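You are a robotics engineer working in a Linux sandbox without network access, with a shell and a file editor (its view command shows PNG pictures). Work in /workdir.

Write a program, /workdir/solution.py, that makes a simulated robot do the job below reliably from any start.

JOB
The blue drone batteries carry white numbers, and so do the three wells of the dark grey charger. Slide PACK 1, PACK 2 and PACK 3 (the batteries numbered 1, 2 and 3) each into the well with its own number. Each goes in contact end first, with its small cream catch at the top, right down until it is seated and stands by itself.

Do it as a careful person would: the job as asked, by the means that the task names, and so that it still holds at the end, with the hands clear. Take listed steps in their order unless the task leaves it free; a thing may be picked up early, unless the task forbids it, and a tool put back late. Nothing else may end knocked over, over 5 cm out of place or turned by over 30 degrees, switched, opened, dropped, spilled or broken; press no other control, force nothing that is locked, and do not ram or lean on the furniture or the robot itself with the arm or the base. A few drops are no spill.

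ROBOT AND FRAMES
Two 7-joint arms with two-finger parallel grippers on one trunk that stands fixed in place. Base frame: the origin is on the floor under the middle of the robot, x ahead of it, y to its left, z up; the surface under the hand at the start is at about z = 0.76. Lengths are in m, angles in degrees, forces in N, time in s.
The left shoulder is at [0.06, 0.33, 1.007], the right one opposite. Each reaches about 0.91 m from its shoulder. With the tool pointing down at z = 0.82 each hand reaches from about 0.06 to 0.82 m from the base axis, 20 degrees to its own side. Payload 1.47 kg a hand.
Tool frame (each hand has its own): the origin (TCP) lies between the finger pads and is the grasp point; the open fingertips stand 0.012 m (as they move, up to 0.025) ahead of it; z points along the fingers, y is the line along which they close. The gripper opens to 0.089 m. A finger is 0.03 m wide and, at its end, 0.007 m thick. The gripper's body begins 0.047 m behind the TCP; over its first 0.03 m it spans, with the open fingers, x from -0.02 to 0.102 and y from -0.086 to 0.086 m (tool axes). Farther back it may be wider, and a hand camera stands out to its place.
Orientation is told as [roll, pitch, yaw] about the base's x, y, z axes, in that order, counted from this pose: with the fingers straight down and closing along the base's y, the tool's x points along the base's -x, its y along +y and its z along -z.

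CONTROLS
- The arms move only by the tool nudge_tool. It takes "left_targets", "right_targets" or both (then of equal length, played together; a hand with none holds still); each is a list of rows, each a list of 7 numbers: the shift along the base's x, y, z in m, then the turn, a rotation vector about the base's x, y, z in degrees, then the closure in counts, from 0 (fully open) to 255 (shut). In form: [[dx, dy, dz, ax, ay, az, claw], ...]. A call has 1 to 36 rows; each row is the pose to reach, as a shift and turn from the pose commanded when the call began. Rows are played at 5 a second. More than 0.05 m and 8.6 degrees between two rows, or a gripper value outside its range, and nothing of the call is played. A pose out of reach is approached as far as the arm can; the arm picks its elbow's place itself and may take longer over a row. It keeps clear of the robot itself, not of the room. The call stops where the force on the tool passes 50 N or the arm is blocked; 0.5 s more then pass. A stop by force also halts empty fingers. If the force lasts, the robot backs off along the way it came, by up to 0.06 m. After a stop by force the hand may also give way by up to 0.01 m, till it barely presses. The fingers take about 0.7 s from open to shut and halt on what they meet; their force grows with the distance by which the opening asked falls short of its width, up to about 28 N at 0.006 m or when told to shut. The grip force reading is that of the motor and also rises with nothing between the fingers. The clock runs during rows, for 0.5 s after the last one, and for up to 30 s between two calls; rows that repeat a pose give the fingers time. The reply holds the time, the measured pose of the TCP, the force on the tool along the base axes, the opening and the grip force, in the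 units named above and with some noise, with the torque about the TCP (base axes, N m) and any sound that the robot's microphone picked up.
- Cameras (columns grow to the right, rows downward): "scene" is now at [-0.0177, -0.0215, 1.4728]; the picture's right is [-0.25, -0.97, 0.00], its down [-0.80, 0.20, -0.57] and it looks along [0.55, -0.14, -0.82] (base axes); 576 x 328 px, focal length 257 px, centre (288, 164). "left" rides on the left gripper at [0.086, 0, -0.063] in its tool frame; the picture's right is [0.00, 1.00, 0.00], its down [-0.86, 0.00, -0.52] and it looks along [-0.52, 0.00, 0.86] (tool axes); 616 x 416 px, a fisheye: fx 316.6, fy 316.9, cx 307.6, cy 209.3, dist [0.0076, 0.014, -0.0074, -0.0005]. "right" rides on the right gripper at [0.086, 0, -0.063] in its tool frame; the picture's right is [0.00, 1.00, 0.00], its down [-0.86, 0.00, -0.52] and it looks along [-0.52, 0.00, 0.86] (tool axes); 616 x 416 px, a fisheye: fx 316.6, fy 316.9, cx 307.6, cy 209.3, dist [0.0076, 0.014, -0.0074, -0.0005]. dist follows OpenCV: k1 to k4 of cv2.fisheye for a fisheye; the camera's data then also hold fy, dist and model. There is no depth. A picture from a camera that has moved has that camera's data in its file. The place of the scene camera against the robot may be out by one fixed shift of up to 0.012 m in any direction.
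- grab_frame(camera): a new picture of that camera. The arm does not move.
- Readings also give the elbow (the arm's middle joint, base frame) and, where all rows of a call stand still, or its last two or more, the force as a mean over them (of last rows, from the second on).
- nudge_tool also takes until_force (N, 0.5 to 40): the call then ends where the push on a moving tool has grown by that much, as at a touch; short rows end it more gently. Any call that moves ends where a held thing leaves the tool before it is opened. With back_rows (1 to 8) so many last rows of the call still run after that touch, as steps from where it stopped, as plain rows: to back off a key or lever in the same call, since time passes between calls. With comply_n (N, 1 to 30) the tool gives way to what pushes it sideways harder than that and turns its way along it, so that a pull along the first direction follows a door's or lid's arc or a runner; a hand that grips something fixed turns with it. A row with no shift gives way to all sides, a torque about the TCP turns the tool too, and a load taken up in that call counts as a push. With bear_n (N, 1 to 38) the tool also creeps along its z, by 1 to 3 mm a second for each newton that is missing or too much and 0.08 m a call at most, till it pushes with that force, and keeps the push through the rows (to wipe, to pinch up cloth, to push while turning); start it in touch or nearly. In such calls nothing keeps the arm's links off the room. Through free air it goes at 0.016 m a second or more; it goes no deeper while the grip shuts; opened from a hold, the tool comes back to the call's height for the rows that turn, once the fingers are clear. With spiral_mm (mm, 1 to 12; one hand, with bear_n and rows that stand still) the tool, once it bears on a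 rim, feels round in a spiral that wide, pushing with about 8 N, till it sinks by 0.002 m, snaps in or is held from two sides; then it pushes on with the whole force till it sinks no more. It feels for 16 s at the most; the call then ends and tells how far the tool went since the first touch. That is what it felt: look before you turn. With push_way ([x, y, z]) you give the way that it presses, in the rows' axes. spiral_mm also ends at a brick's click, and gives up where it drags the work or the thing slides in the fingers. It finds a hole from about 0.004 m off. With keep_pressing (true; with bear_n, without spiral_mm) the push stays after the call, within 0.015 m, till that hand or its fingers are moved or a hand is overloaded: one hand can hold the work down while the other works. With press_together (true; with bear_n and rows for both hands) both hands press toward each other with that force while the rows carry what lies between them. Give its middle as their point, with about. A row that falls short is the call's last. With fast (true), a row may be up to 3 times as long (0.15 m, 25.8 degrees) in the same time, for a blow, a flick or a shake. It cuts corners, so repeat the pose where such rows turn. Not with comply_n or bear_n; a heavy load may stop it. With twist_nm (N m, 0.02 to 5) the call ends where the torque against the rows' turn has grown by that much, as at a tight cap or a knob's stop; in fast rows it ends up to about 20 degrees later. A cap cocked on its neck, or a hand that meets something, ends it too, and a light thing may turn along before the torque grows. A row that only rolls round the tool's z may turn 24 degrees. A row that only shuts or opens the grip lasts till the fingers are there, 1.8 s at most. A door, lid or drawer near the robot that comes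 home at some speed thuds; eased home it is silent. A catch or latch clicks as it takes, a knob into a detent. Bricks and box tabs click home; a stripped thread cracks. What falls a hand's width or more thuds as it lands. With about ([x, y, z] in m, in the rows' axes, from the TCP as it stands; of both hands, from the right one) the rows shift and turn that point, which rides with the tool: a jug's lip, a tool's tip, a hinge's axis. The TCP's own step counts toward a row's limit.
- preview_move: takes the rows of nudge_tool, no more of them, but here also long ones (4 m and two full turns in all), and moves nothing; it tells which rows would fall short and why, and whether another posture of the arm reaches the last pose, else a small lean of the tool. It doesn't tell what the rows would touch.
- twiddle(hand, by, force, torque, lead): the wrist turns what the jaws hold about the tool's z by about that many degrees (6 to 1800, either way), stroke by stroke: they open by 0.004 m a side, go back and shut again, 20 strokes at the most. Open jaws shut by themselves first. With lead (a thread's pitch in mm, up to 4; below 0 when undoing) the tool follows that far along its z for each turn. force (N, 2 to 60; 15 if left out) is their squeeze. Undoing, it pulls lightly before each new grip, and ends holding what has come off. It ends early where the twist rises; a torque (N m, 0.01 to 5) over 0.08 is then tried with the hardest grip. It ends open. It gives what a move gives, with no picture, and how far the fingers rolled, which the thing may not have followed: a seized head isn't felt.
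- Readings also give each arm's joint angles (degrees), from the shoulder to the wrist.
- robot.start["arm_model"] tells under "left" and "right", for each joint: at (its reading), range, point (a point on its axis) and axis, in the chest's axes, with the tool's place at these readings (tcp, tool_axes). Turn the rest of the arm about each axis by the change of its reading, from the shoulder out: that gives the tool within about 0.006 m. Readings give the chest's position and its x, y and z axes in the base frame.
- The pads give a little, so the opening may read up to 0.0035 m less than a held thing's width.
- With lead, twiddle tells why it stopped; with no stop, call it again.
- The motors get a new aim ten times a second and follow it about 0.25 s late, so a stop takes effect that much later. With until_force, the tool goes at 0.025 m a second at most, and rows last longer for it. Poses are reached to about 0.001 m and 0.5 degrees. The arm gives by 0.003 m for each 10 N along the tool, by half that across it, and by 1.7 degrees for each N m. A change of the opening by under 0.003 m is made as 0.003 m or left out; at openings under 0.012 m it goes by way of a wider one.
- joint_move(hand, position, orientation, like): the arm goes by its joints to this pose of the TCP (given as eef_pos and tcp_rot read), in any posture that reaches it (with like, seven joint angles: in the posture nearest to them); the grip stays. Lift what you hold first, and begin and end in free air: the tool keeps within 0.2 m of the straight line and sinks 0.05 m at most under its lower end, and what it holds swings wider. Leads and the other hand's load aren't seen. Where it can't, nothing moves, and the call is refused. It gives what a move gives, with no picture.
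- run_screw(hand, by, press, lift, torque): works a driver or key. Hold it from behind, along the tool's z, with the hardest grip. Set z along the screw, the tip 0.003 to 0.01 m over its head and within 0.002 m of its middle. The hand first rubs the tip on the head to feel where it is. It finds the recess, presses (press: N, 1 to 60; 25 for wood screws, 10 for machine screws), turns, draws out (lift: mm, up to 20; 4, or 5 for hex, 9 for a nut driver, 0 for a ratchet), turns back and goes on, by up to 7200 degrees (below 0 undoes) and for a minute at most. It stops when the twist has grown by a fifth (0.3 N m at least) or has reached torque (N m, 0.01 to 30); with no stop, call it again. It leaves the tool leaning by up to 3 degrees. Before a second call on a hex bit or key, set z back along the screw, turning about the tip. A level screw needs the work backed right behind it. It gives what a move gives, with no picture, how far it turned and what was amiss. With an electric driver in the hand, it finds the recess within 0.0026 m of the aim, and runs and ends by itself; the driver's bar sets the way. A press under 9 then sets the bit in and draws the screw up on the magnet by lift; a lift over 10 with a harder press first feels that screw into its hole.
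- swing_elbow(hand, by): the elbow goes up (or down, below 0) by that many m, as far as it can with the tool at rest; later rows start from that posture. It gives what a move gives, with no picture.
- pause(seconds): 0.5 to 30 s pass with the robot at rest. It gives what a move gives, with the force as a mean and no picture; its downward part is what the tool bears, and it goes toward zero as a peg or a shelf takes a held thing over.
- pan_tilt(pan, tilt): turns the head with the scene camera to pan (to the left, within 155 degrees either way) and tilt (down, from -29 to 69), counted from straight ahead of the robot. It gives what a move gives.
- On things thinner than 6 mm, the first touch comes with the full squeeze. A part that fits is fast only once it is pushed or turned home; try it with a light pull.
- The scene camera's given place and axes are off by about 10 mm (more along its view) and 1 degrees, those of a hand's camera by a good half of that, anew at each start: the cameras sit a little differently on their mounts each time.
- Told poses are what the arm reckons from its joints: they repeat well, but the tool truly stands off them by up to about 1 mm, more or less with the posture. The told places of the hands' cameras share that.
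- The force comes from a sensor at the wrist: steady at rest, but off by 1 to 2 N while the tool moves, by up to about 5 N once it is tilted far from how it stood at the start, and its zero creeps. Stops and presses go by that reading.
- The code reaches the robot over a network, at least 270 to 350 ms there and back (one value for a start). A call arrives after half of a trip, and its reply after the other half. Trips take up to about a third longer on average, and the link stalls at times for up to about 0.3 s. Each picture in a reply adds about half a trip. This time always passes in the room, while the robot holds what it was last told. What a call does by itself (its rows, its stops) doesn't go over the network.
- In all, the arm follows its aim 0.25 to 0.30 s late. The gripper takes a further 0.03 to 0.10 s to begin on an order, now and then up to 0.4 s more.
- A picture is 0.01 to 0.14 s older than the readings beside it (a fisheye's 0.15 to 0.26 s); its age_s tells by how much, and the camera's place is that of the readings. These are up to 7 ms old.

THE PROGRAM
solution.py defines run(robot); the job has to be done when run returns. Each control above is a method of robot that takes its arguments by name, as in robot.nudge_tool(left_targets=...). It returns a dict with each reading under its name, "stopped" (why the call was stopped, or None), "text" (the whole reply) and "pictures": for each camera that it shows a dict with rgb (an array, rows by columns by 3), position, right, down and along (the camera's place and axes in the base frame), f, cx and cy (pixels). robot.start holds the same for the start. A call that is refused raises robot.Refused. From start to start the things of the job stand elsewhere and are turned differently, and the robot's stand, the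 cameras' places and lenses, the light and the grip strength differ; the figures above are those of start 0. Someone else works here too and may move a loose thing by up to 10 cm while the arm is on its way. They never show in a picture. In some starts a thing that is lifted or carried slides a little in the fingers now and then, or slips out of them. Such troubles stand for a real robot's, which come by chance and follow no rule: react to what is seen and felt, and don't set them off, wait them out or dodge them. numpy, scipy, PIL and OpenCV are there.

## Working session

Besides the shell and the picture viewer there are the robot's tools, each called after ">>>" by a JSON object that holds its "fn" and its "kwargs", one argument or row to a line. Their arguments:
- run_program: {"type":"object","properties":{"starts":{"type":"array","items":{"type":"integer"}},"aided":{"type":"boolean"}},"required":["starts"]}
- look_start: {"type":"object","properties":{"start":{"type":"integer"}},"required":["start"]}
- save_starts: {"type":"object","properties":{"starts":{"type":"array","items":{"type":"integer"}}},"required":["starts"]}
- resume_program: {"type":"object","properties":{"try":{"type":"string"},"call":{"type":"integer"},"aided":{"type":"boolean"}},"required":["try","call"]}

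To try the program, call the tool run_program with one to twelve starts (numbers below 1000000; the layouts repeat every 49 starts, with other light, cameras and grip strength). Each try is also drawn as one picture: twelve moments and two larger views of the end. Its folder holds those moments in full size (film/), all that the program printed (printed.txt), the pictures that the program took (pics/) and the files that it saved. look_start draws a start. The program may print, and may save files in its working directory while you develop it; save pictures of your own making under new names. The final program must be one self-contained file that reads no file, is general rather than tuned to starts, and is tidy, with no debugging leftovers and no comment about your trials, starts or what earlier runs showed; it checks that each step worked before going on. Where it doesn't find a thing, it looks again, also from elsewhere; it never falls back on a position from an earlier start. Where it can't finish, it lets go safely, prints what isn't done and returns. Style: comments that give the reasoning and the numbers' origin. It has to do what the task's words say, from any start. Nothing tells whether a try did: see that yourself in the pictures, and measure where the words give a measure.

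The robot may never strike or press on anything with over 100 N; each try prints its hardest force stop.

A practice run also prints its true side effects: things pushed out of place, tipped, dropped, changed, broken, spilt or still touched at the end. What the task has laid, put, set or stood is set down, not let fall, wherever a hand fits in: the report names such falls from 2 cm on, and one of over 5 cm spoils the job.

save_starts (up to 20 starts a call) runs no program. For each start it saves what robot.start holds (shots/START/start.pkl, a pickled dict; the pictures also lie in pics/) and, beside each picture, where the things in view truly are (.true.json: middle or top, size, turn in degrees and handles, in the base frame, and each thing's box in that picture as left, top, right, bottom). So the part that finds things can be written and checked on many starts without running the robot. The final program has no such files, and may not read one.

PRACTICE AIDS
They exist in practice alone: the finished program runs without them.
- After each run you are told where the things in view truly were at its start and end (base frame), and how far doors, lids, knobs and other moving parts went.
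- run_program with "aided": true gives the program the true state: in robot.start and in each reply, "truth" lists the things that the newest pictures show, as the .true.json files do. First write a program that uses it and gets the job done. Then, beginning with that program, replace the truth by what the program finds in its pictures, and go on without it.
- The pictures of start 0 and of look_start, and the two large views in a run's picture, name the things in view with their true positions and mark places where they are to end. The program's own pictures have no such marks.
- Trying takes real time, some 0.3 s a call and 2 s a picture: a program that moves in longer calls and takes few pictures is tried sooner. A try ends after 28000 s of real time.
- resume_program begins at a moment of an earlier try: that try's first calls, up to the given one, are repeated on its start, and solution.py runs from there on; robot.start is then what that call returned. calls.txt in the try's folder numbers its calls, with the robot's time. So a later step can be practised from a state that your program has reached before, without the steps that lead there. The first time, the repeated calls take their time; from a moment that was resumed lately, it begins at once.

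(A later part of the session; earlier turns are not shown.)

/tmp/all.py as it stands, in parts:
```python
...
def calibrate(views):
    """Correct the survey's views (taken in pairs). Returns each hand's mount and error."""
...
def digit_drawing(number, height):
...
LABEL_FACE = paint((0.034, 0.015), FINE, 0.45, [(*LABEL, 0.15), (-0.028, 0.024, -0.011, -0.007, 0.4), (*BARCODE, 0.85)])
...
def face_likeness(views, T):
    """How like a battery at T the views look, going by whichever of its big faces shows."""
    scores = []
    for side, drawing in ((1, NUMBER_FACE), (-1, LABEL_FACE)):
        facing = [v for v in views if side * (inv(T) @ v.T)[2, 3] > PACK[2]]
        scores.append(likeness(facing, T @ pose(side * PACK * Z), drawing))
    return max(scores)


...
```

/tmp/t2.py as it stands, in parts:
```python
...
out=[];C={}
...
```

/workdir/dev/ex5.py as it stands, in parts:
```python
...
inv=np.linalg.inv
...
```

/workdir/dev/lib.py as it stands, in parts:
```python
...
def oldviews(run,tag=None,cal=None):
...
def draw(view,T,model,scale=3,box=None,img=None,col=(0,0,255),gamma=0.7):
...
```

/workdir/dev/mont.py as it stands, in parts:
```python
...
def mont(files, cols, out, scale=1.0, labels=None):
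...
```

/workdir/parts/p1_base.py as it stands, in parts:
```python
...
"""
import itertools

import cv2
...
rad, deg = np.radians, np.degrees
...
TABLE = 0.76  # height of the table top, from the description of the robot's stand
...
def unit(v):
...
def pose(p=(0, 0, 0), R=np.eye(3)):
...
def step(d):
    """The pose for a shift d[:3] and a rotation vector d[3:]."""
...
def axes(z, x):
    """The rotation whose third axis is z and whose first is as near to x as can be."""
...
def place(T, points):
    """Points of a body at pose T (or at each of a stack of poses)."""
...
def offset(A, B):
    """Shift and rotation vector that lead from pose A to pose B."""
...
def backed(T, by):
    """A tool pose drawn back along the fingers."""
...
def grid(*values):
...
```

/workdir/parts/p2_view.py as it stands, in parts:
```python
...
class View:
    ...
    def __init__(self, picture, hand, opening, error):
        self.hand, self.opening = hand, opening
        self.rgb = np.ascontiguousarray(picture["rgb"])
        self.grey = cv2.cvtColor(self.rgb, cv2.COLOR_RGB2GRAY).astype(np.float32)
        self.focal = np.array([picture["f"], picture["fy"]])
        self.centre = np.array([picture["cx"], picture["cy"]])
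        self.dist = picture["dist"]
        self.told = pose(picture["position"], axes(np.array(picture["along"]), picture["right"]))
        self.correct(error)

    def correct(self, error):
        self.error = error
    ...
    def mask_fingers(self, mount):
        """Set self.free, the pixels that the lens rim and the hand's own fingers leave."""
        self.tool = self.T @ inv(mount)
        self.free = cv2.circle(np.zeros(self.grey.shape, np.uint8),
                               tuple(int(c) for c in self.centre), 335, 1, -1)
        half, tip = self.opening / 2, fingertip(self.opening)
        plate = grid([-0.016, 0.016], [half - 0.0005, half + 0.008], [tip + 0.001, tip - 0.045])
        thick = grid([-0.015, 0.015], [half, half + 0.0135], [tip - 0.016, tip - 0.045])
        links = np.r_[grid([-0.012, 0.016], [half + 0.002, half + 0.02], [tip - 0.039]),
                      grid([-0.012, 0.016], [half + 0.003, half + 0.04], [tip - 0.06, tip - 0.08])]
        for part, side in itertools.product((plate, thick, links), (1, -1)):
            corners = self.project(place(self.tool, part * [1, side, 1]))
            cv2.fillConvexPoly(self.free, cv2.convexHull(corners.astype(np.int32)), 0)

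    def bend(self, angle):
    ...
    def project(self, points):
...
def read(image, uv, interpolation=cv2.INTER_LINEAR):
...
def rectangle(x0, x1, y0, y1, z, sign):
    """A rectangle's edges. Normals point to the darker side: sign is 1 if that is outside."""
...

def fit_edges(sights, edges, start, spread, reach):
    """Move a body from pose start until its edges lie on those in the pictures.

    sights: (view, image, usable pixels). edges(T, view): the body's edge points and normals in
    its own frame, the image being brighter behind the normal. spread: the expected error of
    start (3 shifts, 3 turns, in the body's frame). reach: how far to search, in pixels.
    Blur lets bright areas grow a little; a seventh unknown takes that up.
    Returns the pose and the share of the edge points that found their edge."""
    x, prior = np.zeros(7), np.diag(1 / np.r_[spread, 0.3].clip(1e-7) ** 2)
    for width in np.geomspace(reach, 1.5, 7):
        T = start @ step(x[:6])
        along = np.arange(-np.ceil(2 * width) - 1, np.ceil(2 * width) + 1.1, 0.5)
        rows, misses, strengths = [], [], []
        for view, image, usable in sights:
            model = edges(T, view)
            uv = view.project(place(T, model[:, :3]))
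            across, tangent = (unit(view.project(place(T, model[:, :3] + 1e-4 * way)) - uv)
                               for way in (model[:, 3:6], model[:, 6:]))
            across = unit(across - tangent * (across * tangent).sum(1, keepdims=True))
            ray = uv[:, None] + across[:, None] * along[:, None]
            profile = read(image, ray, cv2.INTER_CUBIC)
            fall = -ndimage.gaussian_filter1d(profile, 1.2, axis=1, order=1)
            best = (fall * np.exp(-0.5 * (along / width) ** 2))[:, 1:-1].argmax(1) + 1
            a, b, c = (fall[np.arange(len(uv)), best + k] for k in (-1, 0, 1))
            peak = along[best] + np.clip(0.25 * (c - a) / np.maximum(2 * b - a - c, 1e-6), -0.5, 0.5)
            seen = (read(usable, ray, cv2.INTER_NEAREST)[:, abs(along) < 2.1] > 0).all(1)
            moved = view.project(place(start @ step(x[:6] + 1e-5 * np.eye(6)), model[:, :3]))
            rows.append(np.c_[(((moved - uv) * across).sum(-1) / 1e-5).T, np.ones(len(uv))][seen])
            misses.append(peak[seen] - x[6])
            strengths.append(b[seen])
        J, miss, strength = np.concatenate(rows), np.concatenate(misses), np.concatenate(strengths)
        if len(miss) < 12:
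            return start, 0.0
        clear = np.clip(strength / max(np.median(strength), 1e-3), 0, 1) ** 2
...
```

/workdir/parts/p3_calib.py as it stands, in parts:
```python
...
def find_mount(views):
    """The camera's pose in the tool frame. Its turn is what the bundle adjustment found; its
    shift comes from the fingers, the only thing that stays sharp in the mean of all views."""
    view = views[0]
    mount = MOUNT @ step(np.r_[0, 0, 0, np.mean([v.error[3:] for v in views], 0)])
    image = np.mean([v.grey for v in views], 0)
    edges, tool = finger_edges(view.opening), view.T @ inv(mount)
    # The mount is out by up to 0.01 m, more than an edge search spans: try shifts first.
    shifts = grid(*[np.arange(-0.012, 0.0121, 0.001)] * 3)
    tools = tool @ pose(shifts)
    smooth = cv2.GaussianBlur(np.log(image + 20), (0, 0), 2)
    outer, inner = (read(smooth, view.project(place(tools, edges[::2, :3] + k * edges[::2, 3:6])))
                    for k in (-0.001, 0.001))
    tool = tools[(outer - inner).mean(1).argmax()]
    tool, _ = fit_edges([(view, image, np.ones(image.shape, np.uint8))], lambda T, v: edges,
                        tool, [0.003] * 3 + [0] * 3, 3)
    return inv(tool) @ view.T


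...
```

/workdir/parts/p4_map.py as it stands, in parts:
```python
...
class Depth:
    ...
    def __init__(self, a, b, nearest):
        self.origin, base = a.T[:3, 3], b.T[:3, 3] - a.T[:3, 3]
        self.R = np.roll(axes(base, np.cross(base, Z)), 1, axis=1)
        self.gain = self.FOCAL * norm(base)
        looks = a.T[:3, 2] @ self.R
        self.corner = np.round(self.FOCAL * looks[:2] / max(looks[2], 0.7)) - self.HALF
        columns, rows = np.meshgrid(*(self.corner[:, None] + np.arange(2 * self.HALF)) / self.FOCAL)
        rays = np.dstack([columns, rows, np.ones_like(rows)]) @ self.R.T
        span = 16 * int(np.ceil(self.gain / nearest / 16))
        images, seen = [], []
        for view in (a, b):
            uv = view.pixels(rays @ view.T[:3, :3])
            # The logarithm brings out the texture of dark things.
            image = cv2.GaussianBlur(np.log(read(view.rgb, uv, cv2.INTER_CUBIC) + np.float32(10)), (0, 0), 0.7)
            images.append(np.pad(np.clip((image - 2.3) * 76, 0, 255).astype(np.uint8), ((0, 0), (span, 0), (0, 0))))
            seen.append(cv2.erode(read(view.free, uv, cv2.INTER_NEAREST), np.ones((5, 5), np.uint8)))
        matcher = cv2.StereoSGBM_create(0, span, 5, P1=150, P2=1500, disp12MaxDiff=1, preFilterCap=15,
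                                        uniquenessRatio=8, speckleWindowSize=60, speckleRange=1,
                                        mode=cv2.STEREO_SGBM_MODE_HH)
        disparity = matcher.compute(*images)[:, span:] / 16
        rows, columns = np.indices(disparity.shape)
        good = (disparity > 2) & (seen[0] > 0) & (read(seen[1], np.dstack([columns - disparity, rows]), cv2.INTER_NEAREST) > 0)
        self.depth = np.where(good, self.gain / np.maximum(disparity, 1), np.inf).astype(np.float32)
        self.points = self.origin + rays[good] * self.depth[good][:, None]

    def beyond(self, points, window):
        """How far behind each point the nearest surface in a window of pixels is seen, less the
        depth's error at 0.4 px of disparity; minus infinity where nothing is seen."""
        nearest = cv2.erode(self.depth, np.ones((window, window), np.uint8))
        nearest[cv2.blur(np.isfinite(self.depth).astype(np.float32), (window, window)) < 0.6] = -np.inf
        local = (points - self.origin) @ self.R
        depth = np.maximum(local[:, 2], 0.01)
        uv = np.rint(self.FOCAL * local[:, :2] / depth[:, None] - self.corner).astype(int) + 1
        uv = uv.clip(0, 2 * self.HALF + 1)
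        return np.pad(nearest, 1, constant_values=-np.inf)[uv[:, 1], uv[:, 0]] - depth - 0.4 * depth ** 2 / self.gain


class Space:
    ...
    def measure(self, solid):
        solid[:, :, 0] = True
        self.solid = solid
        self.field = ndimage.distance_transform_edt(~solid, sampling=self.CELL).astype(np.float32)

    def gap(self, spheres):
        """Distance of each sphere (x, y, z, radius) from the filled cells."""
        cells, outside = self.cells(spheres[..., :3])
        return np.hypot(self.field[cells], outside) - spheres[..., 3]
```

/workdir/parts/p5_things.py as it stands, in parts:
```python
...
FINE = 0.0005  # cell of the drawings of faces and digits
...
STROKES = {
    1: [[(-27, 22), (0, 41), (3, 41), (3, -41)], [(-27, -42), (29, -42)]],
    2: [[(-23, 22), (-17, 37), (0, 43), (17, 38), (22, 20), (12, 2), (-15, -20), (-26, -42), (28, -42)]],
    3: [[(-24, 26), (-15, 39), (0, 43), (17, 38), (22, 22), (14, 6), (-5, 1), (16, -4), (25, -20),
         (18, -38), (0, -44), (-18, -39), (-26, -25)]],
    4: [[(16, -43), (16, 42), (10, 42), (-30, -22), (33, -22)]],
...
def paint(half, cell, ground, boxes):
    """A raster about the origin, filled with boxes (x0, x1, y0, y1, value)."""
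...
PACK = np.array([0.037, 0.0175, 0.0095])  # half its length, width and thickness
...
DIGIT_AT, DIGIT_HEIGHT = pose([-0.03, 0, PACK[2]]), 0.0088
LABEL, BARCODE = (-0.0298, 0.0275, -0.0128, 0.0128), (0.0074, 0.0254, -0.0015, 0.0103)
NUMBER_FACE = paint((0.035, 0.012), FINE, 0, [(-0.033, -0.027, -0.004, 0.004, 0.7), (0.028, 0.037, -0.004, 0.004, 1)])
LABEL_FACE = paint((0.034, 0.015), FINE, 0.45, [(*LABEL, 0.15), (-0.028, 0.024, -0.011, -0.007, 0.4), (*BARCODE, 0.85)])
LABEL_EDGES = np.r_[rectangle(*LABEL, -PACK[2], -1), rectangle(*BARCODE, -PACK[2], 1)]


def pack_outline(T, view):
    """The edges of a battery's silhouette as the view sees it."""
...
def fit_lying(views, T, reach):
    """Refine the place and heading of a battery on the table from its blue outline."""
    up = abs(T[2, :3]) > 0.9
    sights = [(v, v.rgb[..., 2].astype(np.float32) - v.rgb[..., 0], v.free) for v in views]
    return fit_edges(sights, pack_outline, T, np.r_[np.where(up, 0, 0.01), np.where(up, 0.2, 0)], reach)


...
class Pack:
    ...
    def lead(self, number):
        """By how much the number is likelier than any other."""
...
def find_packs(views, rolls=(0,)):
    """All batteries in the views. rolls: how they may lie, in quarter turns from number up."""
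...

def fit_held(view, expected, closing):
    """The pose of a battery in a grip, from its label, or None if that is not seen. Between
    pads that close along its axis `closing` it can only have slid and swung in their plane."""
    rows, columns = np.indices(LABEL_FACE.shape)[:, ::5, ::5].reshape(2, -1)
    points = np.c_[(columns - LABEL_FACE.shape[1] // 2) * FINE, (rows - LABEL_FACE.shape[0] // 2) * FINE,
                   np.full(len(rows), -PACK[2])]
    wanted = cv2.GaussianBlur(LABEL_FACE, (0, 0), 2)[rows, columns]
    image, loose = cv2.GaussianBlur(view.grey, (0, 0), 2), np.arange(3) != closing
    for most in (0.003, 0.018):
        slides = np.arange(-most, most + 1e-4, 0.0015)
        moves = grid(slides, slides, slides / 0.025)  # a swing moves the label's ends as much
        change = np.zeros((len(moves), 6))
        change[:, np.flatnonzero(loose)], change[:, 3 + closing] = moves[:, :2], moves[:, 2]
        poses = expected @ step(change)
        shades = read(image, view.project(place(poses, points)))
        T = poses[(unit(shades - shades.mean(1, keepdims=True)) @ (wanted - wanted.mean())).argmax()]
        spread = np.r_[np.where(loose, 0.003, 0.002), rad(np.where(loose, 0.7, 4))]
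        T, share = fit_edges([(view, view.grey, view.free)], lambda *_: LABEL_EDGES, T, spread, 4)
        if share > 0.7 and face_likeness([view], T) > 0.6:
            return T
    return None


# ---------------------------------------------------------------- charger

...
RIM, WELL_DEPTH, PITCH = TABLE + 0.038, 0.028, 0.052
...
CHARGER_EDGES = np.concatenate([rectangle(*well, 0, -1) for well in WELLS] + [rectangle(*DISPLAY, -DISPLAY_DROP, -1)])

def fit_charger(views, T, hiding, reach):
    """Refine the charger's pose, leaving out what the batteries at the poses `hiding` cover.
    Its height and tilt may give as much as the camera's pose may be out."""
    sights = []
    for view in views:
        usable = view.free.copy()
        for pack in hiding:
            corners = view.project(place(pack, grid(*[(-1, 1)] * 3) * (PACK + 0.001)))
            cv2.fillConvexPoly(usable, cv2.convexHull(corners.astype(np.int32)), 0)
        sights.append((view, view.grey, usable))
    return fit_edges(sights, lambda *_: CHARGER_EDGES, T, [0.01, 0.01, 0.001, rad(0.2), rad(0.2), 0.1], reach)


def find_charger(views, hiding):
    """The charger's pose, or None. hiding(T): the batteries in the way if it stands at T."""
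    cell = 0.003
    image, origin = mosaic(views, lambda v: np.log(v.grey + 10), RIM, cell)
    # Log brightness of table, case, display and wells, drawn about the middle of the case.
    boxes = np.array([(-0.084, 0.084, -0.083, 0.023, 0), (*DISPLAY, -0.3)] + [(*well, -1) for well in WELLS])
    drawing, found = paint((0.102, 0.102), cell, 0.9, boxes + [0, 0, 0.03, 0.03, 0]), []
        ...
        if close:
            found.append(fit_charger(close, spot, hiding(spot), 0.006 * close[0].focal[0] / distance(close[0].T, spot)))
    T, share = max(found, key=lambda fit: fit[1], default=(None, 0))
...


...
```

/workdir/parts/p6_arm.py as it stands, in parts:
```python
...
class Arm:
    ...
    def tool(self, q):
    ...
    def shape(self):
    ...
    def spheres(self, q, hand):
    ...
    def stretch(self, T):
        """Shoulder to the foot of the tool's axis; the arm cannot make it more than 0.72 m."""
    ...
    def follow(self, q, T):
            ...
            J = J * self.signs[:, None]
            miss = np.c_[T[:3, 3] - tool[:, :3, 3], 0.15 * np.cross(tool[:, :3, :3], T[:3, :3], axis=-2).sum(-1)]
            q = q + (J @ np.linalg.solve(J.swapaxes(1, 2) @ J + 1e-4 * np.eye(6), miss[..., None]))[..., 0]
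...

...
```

View /workdir/v/a.png

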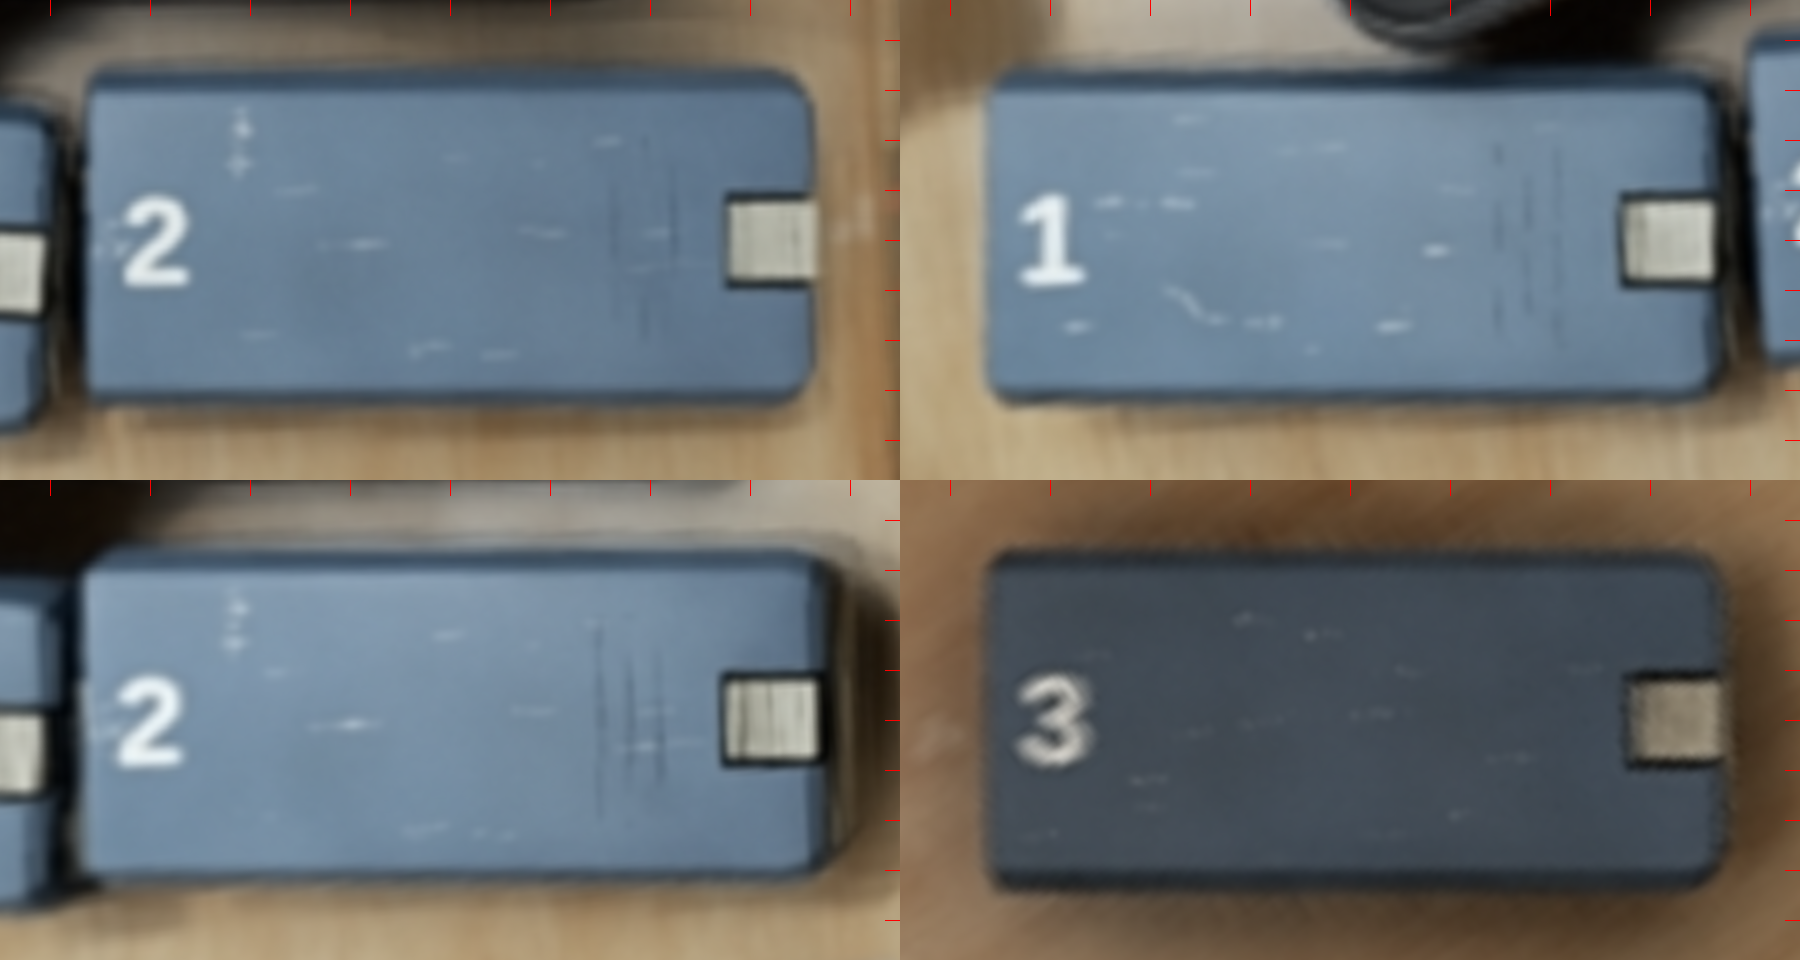

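```bash
cd /workdir; python - <<'E'
import re
def sub(f,a,b):
    s=open(f).read();assert s.count(a)==1,(f,a,s.count(a));open(f,'w').write(s.replace(a,b))
f='parts/p2_view.py'
sub(f,'def fit_edges(sights, edges, start, spread, reach):','def fit_edges(sights, start, spread, reach):')
sub(f,'''    sights: (view, image, usable pixels). edges(T, view): the body's edge points and normals in
    its own frame, the image being brighter behind the normal. spread: the expected error of
''','''    sights: (view, image, edges), the edges being points and normals in the body's own frame,
    with the image brighter behind the normal. spread: the expected error of
''')
sub(f,'''        for view, image, usable in sights:
            model = edges(T, view)
''','''        for view, image, model in sights:
''')
sub(f,'read(usable, ray,','read(view.free, ray,')
sub(f,'''        self.correct(error)

    def correct''','''        self.redness = self.rgb[..., 0].astype(np.float32) - self.rgb[..., 2]
        self.free = np.ones(self.grey.shape, np.uint8)  # the pixels that show the room
        self.correct(error)

    def correct''')
sub(f,'''        """Set self.free, the pixels that the lens rim and the hand's own fingers leave."""
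''','''        """Keep only the pixels that the lens rim and the hand's own fingers leave free."""
''')
sub(f,'''            corners = self.project(place(self.tool, part * [1, side, 1]))
            cv2.fillConvexPoly(self.free, cv2.convexHull(corners.astype(np.int32)), 0)
''','''            self.mask(place(self.tool, part * [1, side, 1]))

    def mask(self, corners):
        cv2.fillConvexPoly(self.free, cv2.convexHull(self.project(corners).astype(np.int32)), 0)

    def without(self, bodies):
        """The same view with some convex bodies, each given by its corners, masked out."""
        view = copy.copy(self)
        view.free = self.free.copy()
        for corners in bodies:
            view.mask(corners)
        return view
''')
sub('parts/p1_base.py','import itertools\n','import copy\nimport itertools\n')
f='parts/p3_calib.py'
sub(f,'''    tool, _ = fit_edges([(view, image, np.ones(image.shape, np.uint8))], lambda T, v: edges,
                        tool, [0.003] * 3 + [0] * 3, 3)
''','''    tool, _ = fit_edges([(view, image, edges)], tool, [0.003] * 3 + [0] * 3, 3)
''')
sub(f,'''    view = views[0]
    mount =''','''    view = copy.copy(views[0])
    view.free = np.ones_like(view.free)
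    mount =''')
f='parts/p4_map.py'
sub(f,'''        self.depth = np.where(good''','''        # A tenth of a degree between the views is half a pixel: level the result on the table.
        excess = disparity - self.gain * rays[..., 2] / (TABLE - self.origin[2])
        counts, edges = np.histogram(excess[good], np.arange(-1.5, 1.5, 0.125))
        disparity -= np.median(np.r_[0, excess[good & (abs(excess - edges[ndimage.gaussian_filter1d(counts, 2).argmax()]) < 0.5)]])
        self.depth = np.where(good''')
sub(f,'''        self.origin, base =''','''        self.nearest = nearest
        self.origin, base =''')
sub(f,'''        return np.pad(nearest, 1, constant_values=-np.inf)[uv[:, 1], uv[:, 0]] - depth - 0.4 * depth ** 2 / self.gain
''','''        behind = np.pad(nearest, 1, constant_values=-np.inf)[uv[:, 1], uv[:, 0]] - depth
        return np.where(depth > self.nearest, behind - 0.4 * depth ** 2 / self.gain, -np.inf)
''')
sub(f,'''        """Distance of each sphere (x, y, z, radius) from the filled cells."""
        cells, outside = self.cells(spheres[..., :3])
        return np.hypot(self.field[cells], outside) - spheres[..., 3]
''','''        """Distance of each sphere (x, y, z, radius) from the filled cells."""
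        return look_up(self.field, (spheres[..., :3] - self.FIRST) / self.CELL, self.CELL) - spheres[..., 3]

    def bare(self, points):
        """How far each point is, seen from above, from the table's edge and from all on it."""
        return self.clearing[self.cells(points)[0][:2]]


def look_up(field, index, cell):
    """A distance field's values between its cells, continued beyond its border."""
    inside = np.clip(index, 0, np.array(field.shape) - 1)
    values = ndimage.map_coordinates(field, inside.reshape(-1, 3).T, order=1).reshape(index.shape[:-1])
    return np.hypot(values, norm(index - inside, axis=-1) * cell)


class Relief:
    """The heights round a battery, from three close stereo pairs, fine enough for fingers."""
    CELL, HALF, LAYERS = 0.0015, 85, 55

    def __init__(self, depths, ground, footprint):
        """ground: the battery's place and heading on the table; footprint: its half sizes."""
        size, maps = 2 * self.HALF + 1, []
        x, y = abs(np.indices((size, size)) - self.HALF) * self.CELL
        # Stereo fattens the battery by up to 0.004 m: that rim takes its neighbours' height.
        rim = np.maximum(x - footprint[0], y - footprint[1])
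        for depth in depths:
            local = place(inv(ground), depth.points)
            index = np.rint(local[:, :2] / self.CELL).astype(int) + self.HALF
            inside = ((index >= 0) & (index < size)).all(1)
            height = np.full((size, size), -np.inf)
            np.maximum.at(height, tuple(index[inside].T), local[inside, 2])
            unknown = np.isinf(height) | (rim < 0.004)
            nearest = ndimage.distance_transform_edt(unknown, return_distances=False, return_indices=True)
            maps.append(height[tuple(nearest)])
        self.height = ndimage.median_filter(np.median(maps, 0), 3)
        self.height[(rim < 0.001) | (self.height < 0.005)] = -1  # the table's own noise is 0.002 m
        self.height[0, 0] = 0
        solid = self.height[:, :, None] >= self.CELL * np.arange(self.LAYERS)
        self.field = ndimage.distance_transform_edt(~solid, sampling=self.CELL)

    def gap(self, spheres):
        """Distance of spheres, in the frame of the ground, from all but battery and table."""
        index = spheres[..., :3] / self.CELL + [self.HALF, self.HALF, 0]
        return look_up(self.field, index, self.CELL) - spheres[..., 3]
''')
sub(f,'''        self.solid = solid
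''','''        self.solid = solid
        empty = self.on_table & ~solid[:, :, 1:].any(2)
        self.clearing = ndimage.distance_transform_edt(np.pad(empty, 1), sampling=self.CELL)[1:-1, 1:-1]
''')
f='parts/p5_things.py'
sub(f,'''NUMBER_FACE = paint((0.035, 0.012), FINE, 0, [(-0.033, -0.027, -0.004, 0.004, 0.7), (0.028, 0.037, -0.004, 0.004, 1)])
''','''CATCH, END_PLATE = (0.0279, 0.0367, -0.0041, 0.0041), (-0.0062, 0.0062, -0.0135, 0.0135)
NUMBER_FACE = paint((0.035, 0.008), FINE, 0, [(-0.033, -0.027, -0.004, 0.004, 0.5), (*CATCH, 1)])
''')
sub(f,'''LABEL_EDGES = np.r_[rectangle(*LABEL, -PACK[2], -1), rectangle(*BARCODE, -PACK[2], 1)]

''','''
def corners(T):
    return place(T, grid(*[(-1, 1)] * 3) * (PACK + 0.001))


def pack_marks(T, view, number):
    """The edges of those prints and plates of a battery that face the view."""
    eye = (inv(T) @ view.T)[:3, 3]
    marks = [np.zeros((0, 9))]
    if unit(eye - PACK * Z)[2] > 0.2:
        marks.append(rectangle(*CATCH, PACK[2], 1))
        for line in STROKES[number]:
            points = place(DIGIT_AT, np.c_[np.array(line) * [1, -1], np.zeros(len(line))] * DIGIT_HEIGHT / 100)
            for (a, b), side in itertools.product(zip(points, points[1:]), (1, -1)):
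                normal = side * unit(np.cross(b - a, Z))
                edge = np.array([a, b]) + 0.085 * DIGIT_HEIGHT * normal
                marks.append(stretch(*edge, normal, int(norm(b - a) / 0.001)))
    if unit(eye + PACK * Z)[2] < -0.2:
        marks += [rectangle(*LABEL, -PACK[2], -1), rectangle(*BARCODE, -PACK[2], 1)]
    if unit(eye - PACK * X)[0] > 0.2:
        marks.append(rectangle(*END_PLATE, PACK[0], 1)[:, [2, 1, 0, 5, 4, 3, 8, 7, 6]])
    return np.concatenate(marks)

''')
sub(f,'''    sights = [(v, v.rgb[..., 2].astype(np.float32) - v.rgb[..., 0], v.free) for v in views]
    return fit_edges(sights, pack_outline, T, np.r_''','''    sights = [(v, -v.redness, pack_outline(T, v)) for v in views]
    return fit_edges(sights, T, np.r_''')
s=open(f).read();i=s.index('def fit_held');j=s.index('# ---------------------------------------------------------------- charger')
s=s[:i]+'''def fit_held(view, expected, closing, number, play=(0.003, 0.018)):
    """The pose of a battery in a grip, or None if it is not seen there. Between pads that close
    along its axis `closing` it can only have slid and swung in their plane, by up to play."""
    sights = [(view, view.grey, pack_marks(expected, view, number)), (view, -view.redness, pack_outline(expected, view))]
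    loose = np.arange(3) != closing
    spread = np.r_[np.where(loose, 0.003, 0.002), rad(np.where(loose, 0.7, 4))]
    for most in play:
        slides = np.arange(-most, most + 1e-4, 0.0015)
        moves = grid(slides, slides, slides / 0.03)  # a swing moves the battery's ends as much
        change = np.zeros((len(moves), 6))
        change[:, np.flatnonzero(loose)], change[:, 3 + closing] = moves[:, :2], moves[:, 2]
        poses, contrast = expected @ step(change), 0
        for _, image, edges in sights:
            image, edges = cv2.GaussianBlur(image, (0, 0), 1.5), edges[::3]
            if len(edges):
                inner, outer = (view.project(place(poses, edges[:, :3] + k * edges[:, 3:6])) for k in (-0.001, 0.001))
                contrast += (np.tanh((read(image, inner) - read(image, outer)) / 25)
                             * read(view.free, outer, cv2.INTER_NEAREST)).sum(1)
        fits = [fit_edges([s for s in sights if len(s[2])], poses[k], spread, 4) for k in np.argsort(-contrast)[:3]]
        T, share = max(fits, key=lambda fit: fit[1])
        if share > 0.55:
            return T
    return None


'''+s[j:]
i=s.index('def fit_charger');j=s.index('def find_charger')
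s=s[:i]+'''def seat(x):
    """A battery's pose when seated in the well at x, in the charger's frame. Its number faces
    the display: only so do its contacts, which sit off centre, meet the pins."""
    return pose([x, 0, PACK[0] - WELL_DEPTH], axes(-Y, Z))


def fit_charger(views, T, filled, reach):
    """Refine the pose of the charger, in which the wells at the places `filled` hold batteries.
    Its height and tilt may give as much as the camera's pose may be out."""
    sights = [(v.without([corners(T @ seat(x)) for x in filled]), v.grey, CHARGER_EDGES) for v in views]
    return fit_edges(sights, T, [0.01, 0.01, 0.001, rad(0.2), rad(0.2), 0.1], reach)


'''+s[j:]
s=s.replace('''def find_charger(views, hiding):
    """The charger's pose, or None. hiding(T): the batteries in the way if it stands at T."""''','''def find_charger(views, filled):
    """The charger's pose, or None."""''').replace('hiding(spot)','filled')
open(f,'w').write(s)
sub('parts/p6_arm.py','''            miss = np.c_[T[:3, 3] - tool[:, :3, 3], 0.15 * np.cross(tool[:, :3, :3], T[:3, :3], axis=-2).sum(-1)]''','''            miss = np.c_[T[..., :3, 3] - tool[:, :3, 3], 0.15 * np.cross(tool[:, :3, :3], T[..., :3, :3], axis=-2).sum(-1)]''')
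E
python /tmp/t2.py
cat > /tmp/a3.py <<'E'
exec(open('/workdir/dev/lib.py').read())
C=pickle.load(open('/tmp/C.pkl','rb'))
V=oldviews('010_start16',None,C['010_start16'][0])
for k in(16,19,22):
    t=time.time();P=find_packs(V[k:k+3]);print(k,round(time.time()-t,1),[(p.T[:2,3].round(3),round(p.score,2),max(p.digits,key=p.digits.get),round(p.lead(max(p.digits,key=p.digits.get)),2)) for p in P])
for r in C:
    t=time.time();P=find_packs(C[r][1]);print(r,round(time.time()-t,1),[(p.T[:2,3].round(3),round(p.score,2),max(p.digits,key=p.digits.get),round(p.lead(max(p.digits,key=p.digits.get)),2)) for p in P])
A=oldviews('008_start0',None,C['006_start0'][0]);out=[]
def G(a,flip,u,w):
    z=np.array([-np.cos(rad(a)),0,-np.sin(rad(a))]);y=np.array([0,flip,0.]);return pose([u,0,w],np.c_[np.cross(y,z),y,z])
gs=[g for g in(G(0,1,.035,0),G(0,-1,.035,0)) if g[2,0]<0][0];gg=[g for g in(G(90,1,-.012,.018),G(90,-1,-.012,.018)) if g[0,0]<0][0]
for k,g in((0,gg),(1,backed(gs,.08)),(2,backed(gs,.035)),(3,gs),(5,gs),(7,gs),(8,gs),(9,gs)):
    v=A[k];E=v.tool@inv(g);t=time.time();T=fit_held(v,E,1,3)
    if T is None: print(k,None);T=E
    else: d=offset(np.eye(4),inv(E)@T);print(k,round(time.time()-t,2),d[0]*1e3,deg(d[1]))
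    im=draw(v,T,pack_outline(T,v),col=(0,255,0));out.append(draw(v,T,pack_marks(T,v,3),img=im,box=(450,560)))
mont(out,4,'v/a.png')
E
python /tmp/a3.py
```

```text
006_start0 3.5857737064361572
left mount mm [7.8878 5.3299 1.951 ] as err [ 5.3299 -7.7535 -2.4305] BA [ 5.4665 -8.0025 -1.527 ] [-0.3081  0.2371 -0.0699]
right mount mm [-0.8873  2.5171  0.076 ] as err [2.5171 0.7187 0.5259] BA [ 2.2203  0.9845 -0.4697] [ 0.0526 -0.112  -0.3558]
16 0.6 [(array([ 0.426, -0.456]), np.float64(0.62), 2, np.float64(0.18))]
19 0.6 [(array([ 0.504, -0.457]), np.float64(0.55), 1, np.float64(0.14))]
22 0.5 [(array([0.822, 0.061]), np.float64(0.71), 4, np.float64(0.35)), (array([0.701, 0.086]), np.float64(0.66), 3, np.float64(0.19))]Traceback (most recent call last):
  File "/tmp/t2.py", line 12, in <module>
    v=A[i];T,q=fit_edges([(v,v.grey,np.ones(v.grey.shape,np.uint8))],lambda T,x:finger_edges(v.opening),v.tool,[.003]*3+[0]*3,4);print(v.opening,(inv(v.tool)@T)[:3,3]*1e3,q)
               ~~~~~~~~~^^^^^^^^^^^^^^^^^^^^^^^^^^^^^^^^^^^^^^^^^^^^^^^^^^^^^^^^^^^^^^^^^^^^^^^^^^^^^^^^^^^^^^^^^^^^^^^^^^^^^^^^
TypeError: fit_edges() takes 4 positional arguments but 5 were given
Traceback (most recent call last):
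  File "/tmp/a3.py", line 7, in <module>
    t=time.time();P=find_packs(C[r][1]);print(r,round(time.time()-t,1),[(p.T[:2,3].round(3),round(p.score,2),max(p.digits,key=p.digits.get),round(p.lead(max(p.digits,key=p.digits.get)),2)) for p in P])
                    ~~~~~~~~~~^^^^^^^^^
  File "/tmp/all.py", line 723, in find_packs
    T, share = fit_lying(close, T, 0.006 * close[0].focal[0] / distance(close[0].T, T))
               ~~~~~~~~~^^^^^^^^^^^^^^^^^^^^^^^^^^^^^^^^^^^^^^^^^^^^^^^^^^^^^^^^^^^^^^^
  File "/tmp/all.py", line 673, in fit_lying
    sights = [(v, -v.redness, pack_outline(T, v)) for v in views]
                   ^^^^^^^^^
AttributeError: 'View' object has no attribute 'redness'
```

View /workdir/v/a.png

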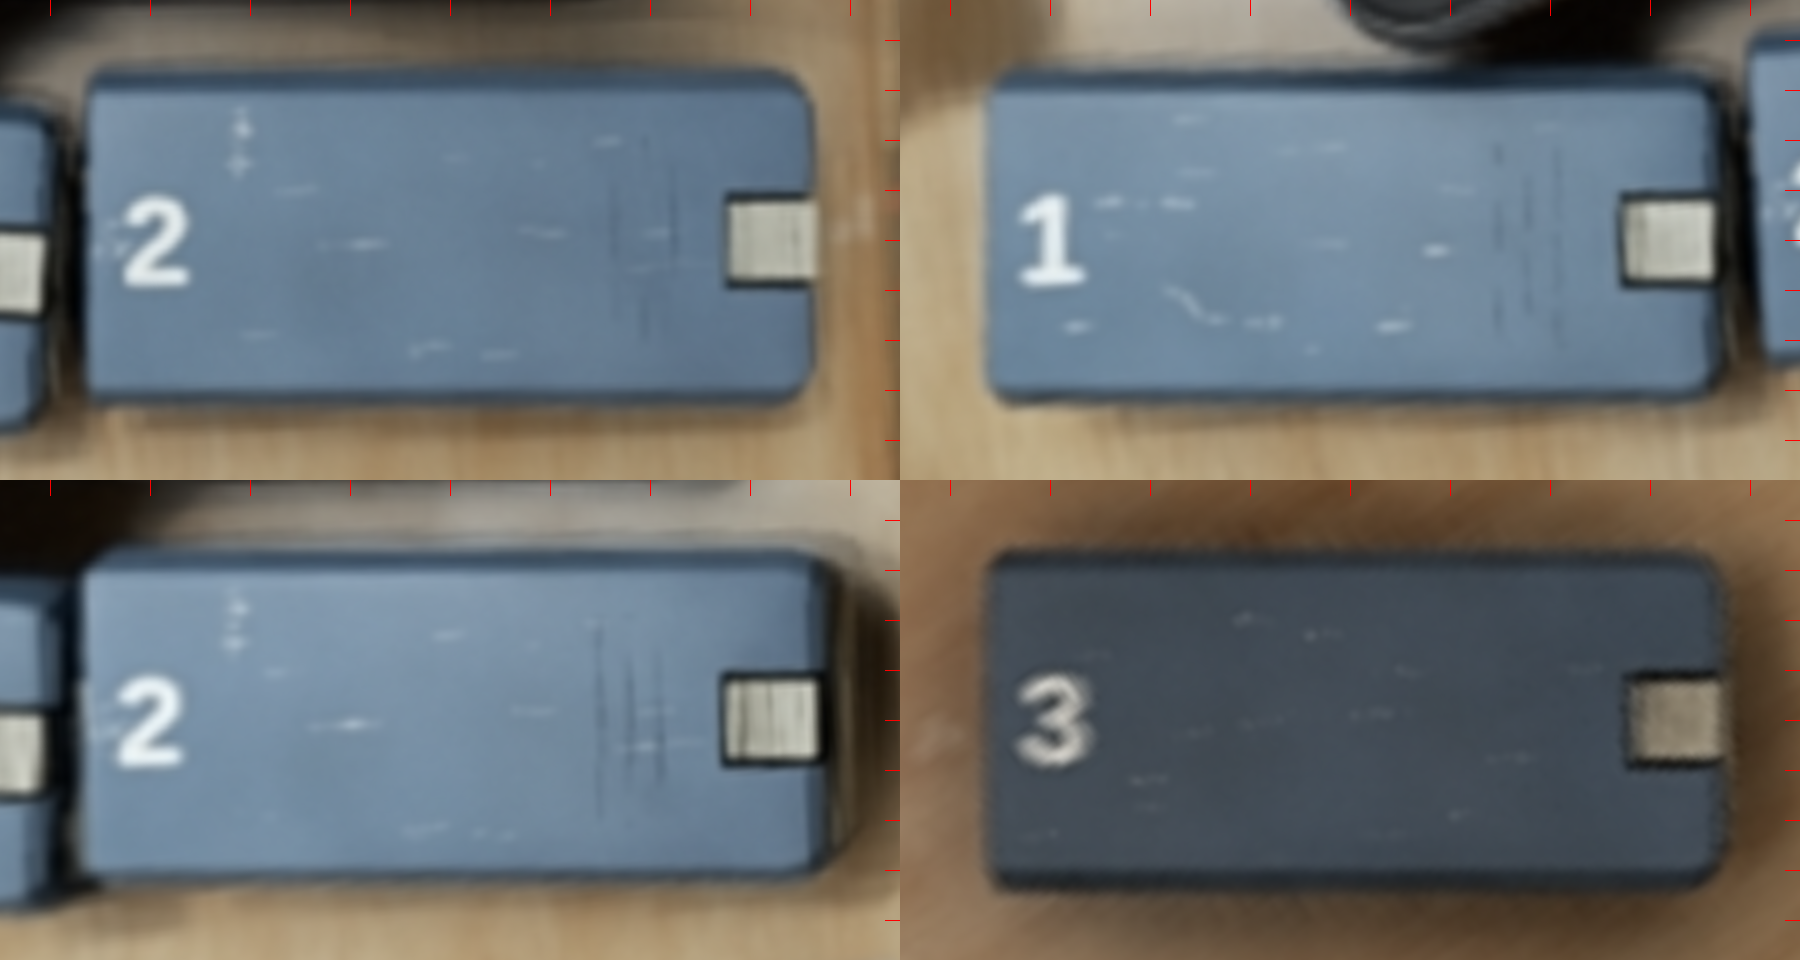

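```bash
cd /workdir; cat > dev/ed.py <<'E'
def sub(f,a,b):
    import glob
    f=glob.glob(f'/workdir/parts/{f}*')[0]
    s=open(f).read();assert s.count(a)==1,(f,a,s.count(a));open(f,'w').write(s.replace(a,b))
def cut(f,a,b,new):
    import glob
    f=glob.glob(f'/workdir/parts/{f}*')[0]
    s=open(f).read();assert s.count(a)==1,(f,a,s.count(a));i=s.index(a);j=s.index(b,i+1) if b else len(s);open(f,'w').write(s[:i]+new+s[j:])
E
python - <<'E'
exec(open('/workdir/dev/ed.py').read())
sub('p5','np.c_[np.array(line) * [1, -1], np.zeros(len(line))]','np.c_[line, np.zeros(len(line))]')
sub('p5','''NUMBER_FACE = paint((0.035, 0.008), FINE, 0, [(-0.033, -0.027, -0.004, 0.004, 0.5), (*CATCH, 1)])
''','')
sub('p5','''def corners(T):''','''
def number_face(number):
    """The middle strip of the face: digit, and catch in its dark gap, on blue."""
    face = paint((0.035, 0.008), FINE, 0, [(0.0272, 0.037, -0.0049, 0.0049, -150), (*CATCH, 200)])
    digit = digit_drawing(number, DIGIT_HEIGHT)
    row, column = (len(face) - len(digit)) // 2, round((0.035 + DIGIT_AT[0, 3]) / FINE) - digit.shape[1] // 2
    face[row:row + len(digit), column:column + digit.shape[1]] += digit
    return face


def corners(T):''')
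sub('p5','for side, drawing in ((1, NUMBER_FACE), (-1, LABEL_FACE)):','for side, drawing in [(1, number_face(n)) for n in STROKES] + [(-1, LABEL_FACE)]:')
E
cat > /tmp/t2.py <<'E'
exec(open('/workdir/dev/lib.py').read())
C={}
for run in('006_start0','010_start16'):
    V=oldviews(run,'survey');cal=calibrate(V);C[run]=(cal,V)
pickle.dump(C,open('/tmp/C.pkl','wb'))
E
python /tmp/t2.py; python /tmp/a3.py | sed 's/np.float64//g; s/array//g'
```

```text
16 0.8 [(([ 0.426, -0.456]), (0.8), 2, (0.18)), (([ 0.503, -0.457]), (0.72), 1, (0.19))]
19 0.8 [(([ 0.504, -0.457]), (0.72), 1, (0.14))]
22 0.7 [(([0.822, 0.061]), (0.87), 4, (0.35)), (([0.701, 0.086]), (0.86), 3, (0.19))]
006_start0 1.7 [(([0.823, 0.062]), (0.94), 4, (0.24)), (([0.699, 0.09 ]), (0.93), 3, (0.07)), (([ 0.65 , -0.263]), (0.88), 3, (0.01)), (([ 0.428, -0.455]), (0.75), 3, (0.03))]
010_start16 1.7 [(([0.821, 0.064]), (0.91), 4, (0.28)), (([0.7  , 0.089]), (0.83), 3, (0.06)), (([ 0.504, -0.455]), (0.75), 3, (0.01)), (([ 0.424, -0.454]), (0.81), 2, (0.02))]
0 0.03 [ 2.5699 -0.1034 -1.5484] [-0.1184  1.9124 -0.2141]
1 0.03 [-0.3917  0.1005 -0.5409] [-0.4422  0.0499 -0.0806]
2 0.04 [-1.112  -0.0158 -0.1228] [-0.1772  0.0024 -0.0354]
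3 0.03 [-1.4671  0.4019 -0.6038] [-0.0048  0.279   0.0236]
5 0.04 [-1.9432  0.1186 -0.4616] [-0.1632  0.2815 -0.2775]
7 0.04 [-2.4338  0.1458 -0.2814] [ 0.024  -0.4457 -0.2677]
8 0.04 [-2.4457  0.1866 -0.1529] [-0.282   0.0372 -0.3007]
9 0.04 [-2.4467  0.1572 -0.1397] [-0.2014  0.0774 -0.2654]
```

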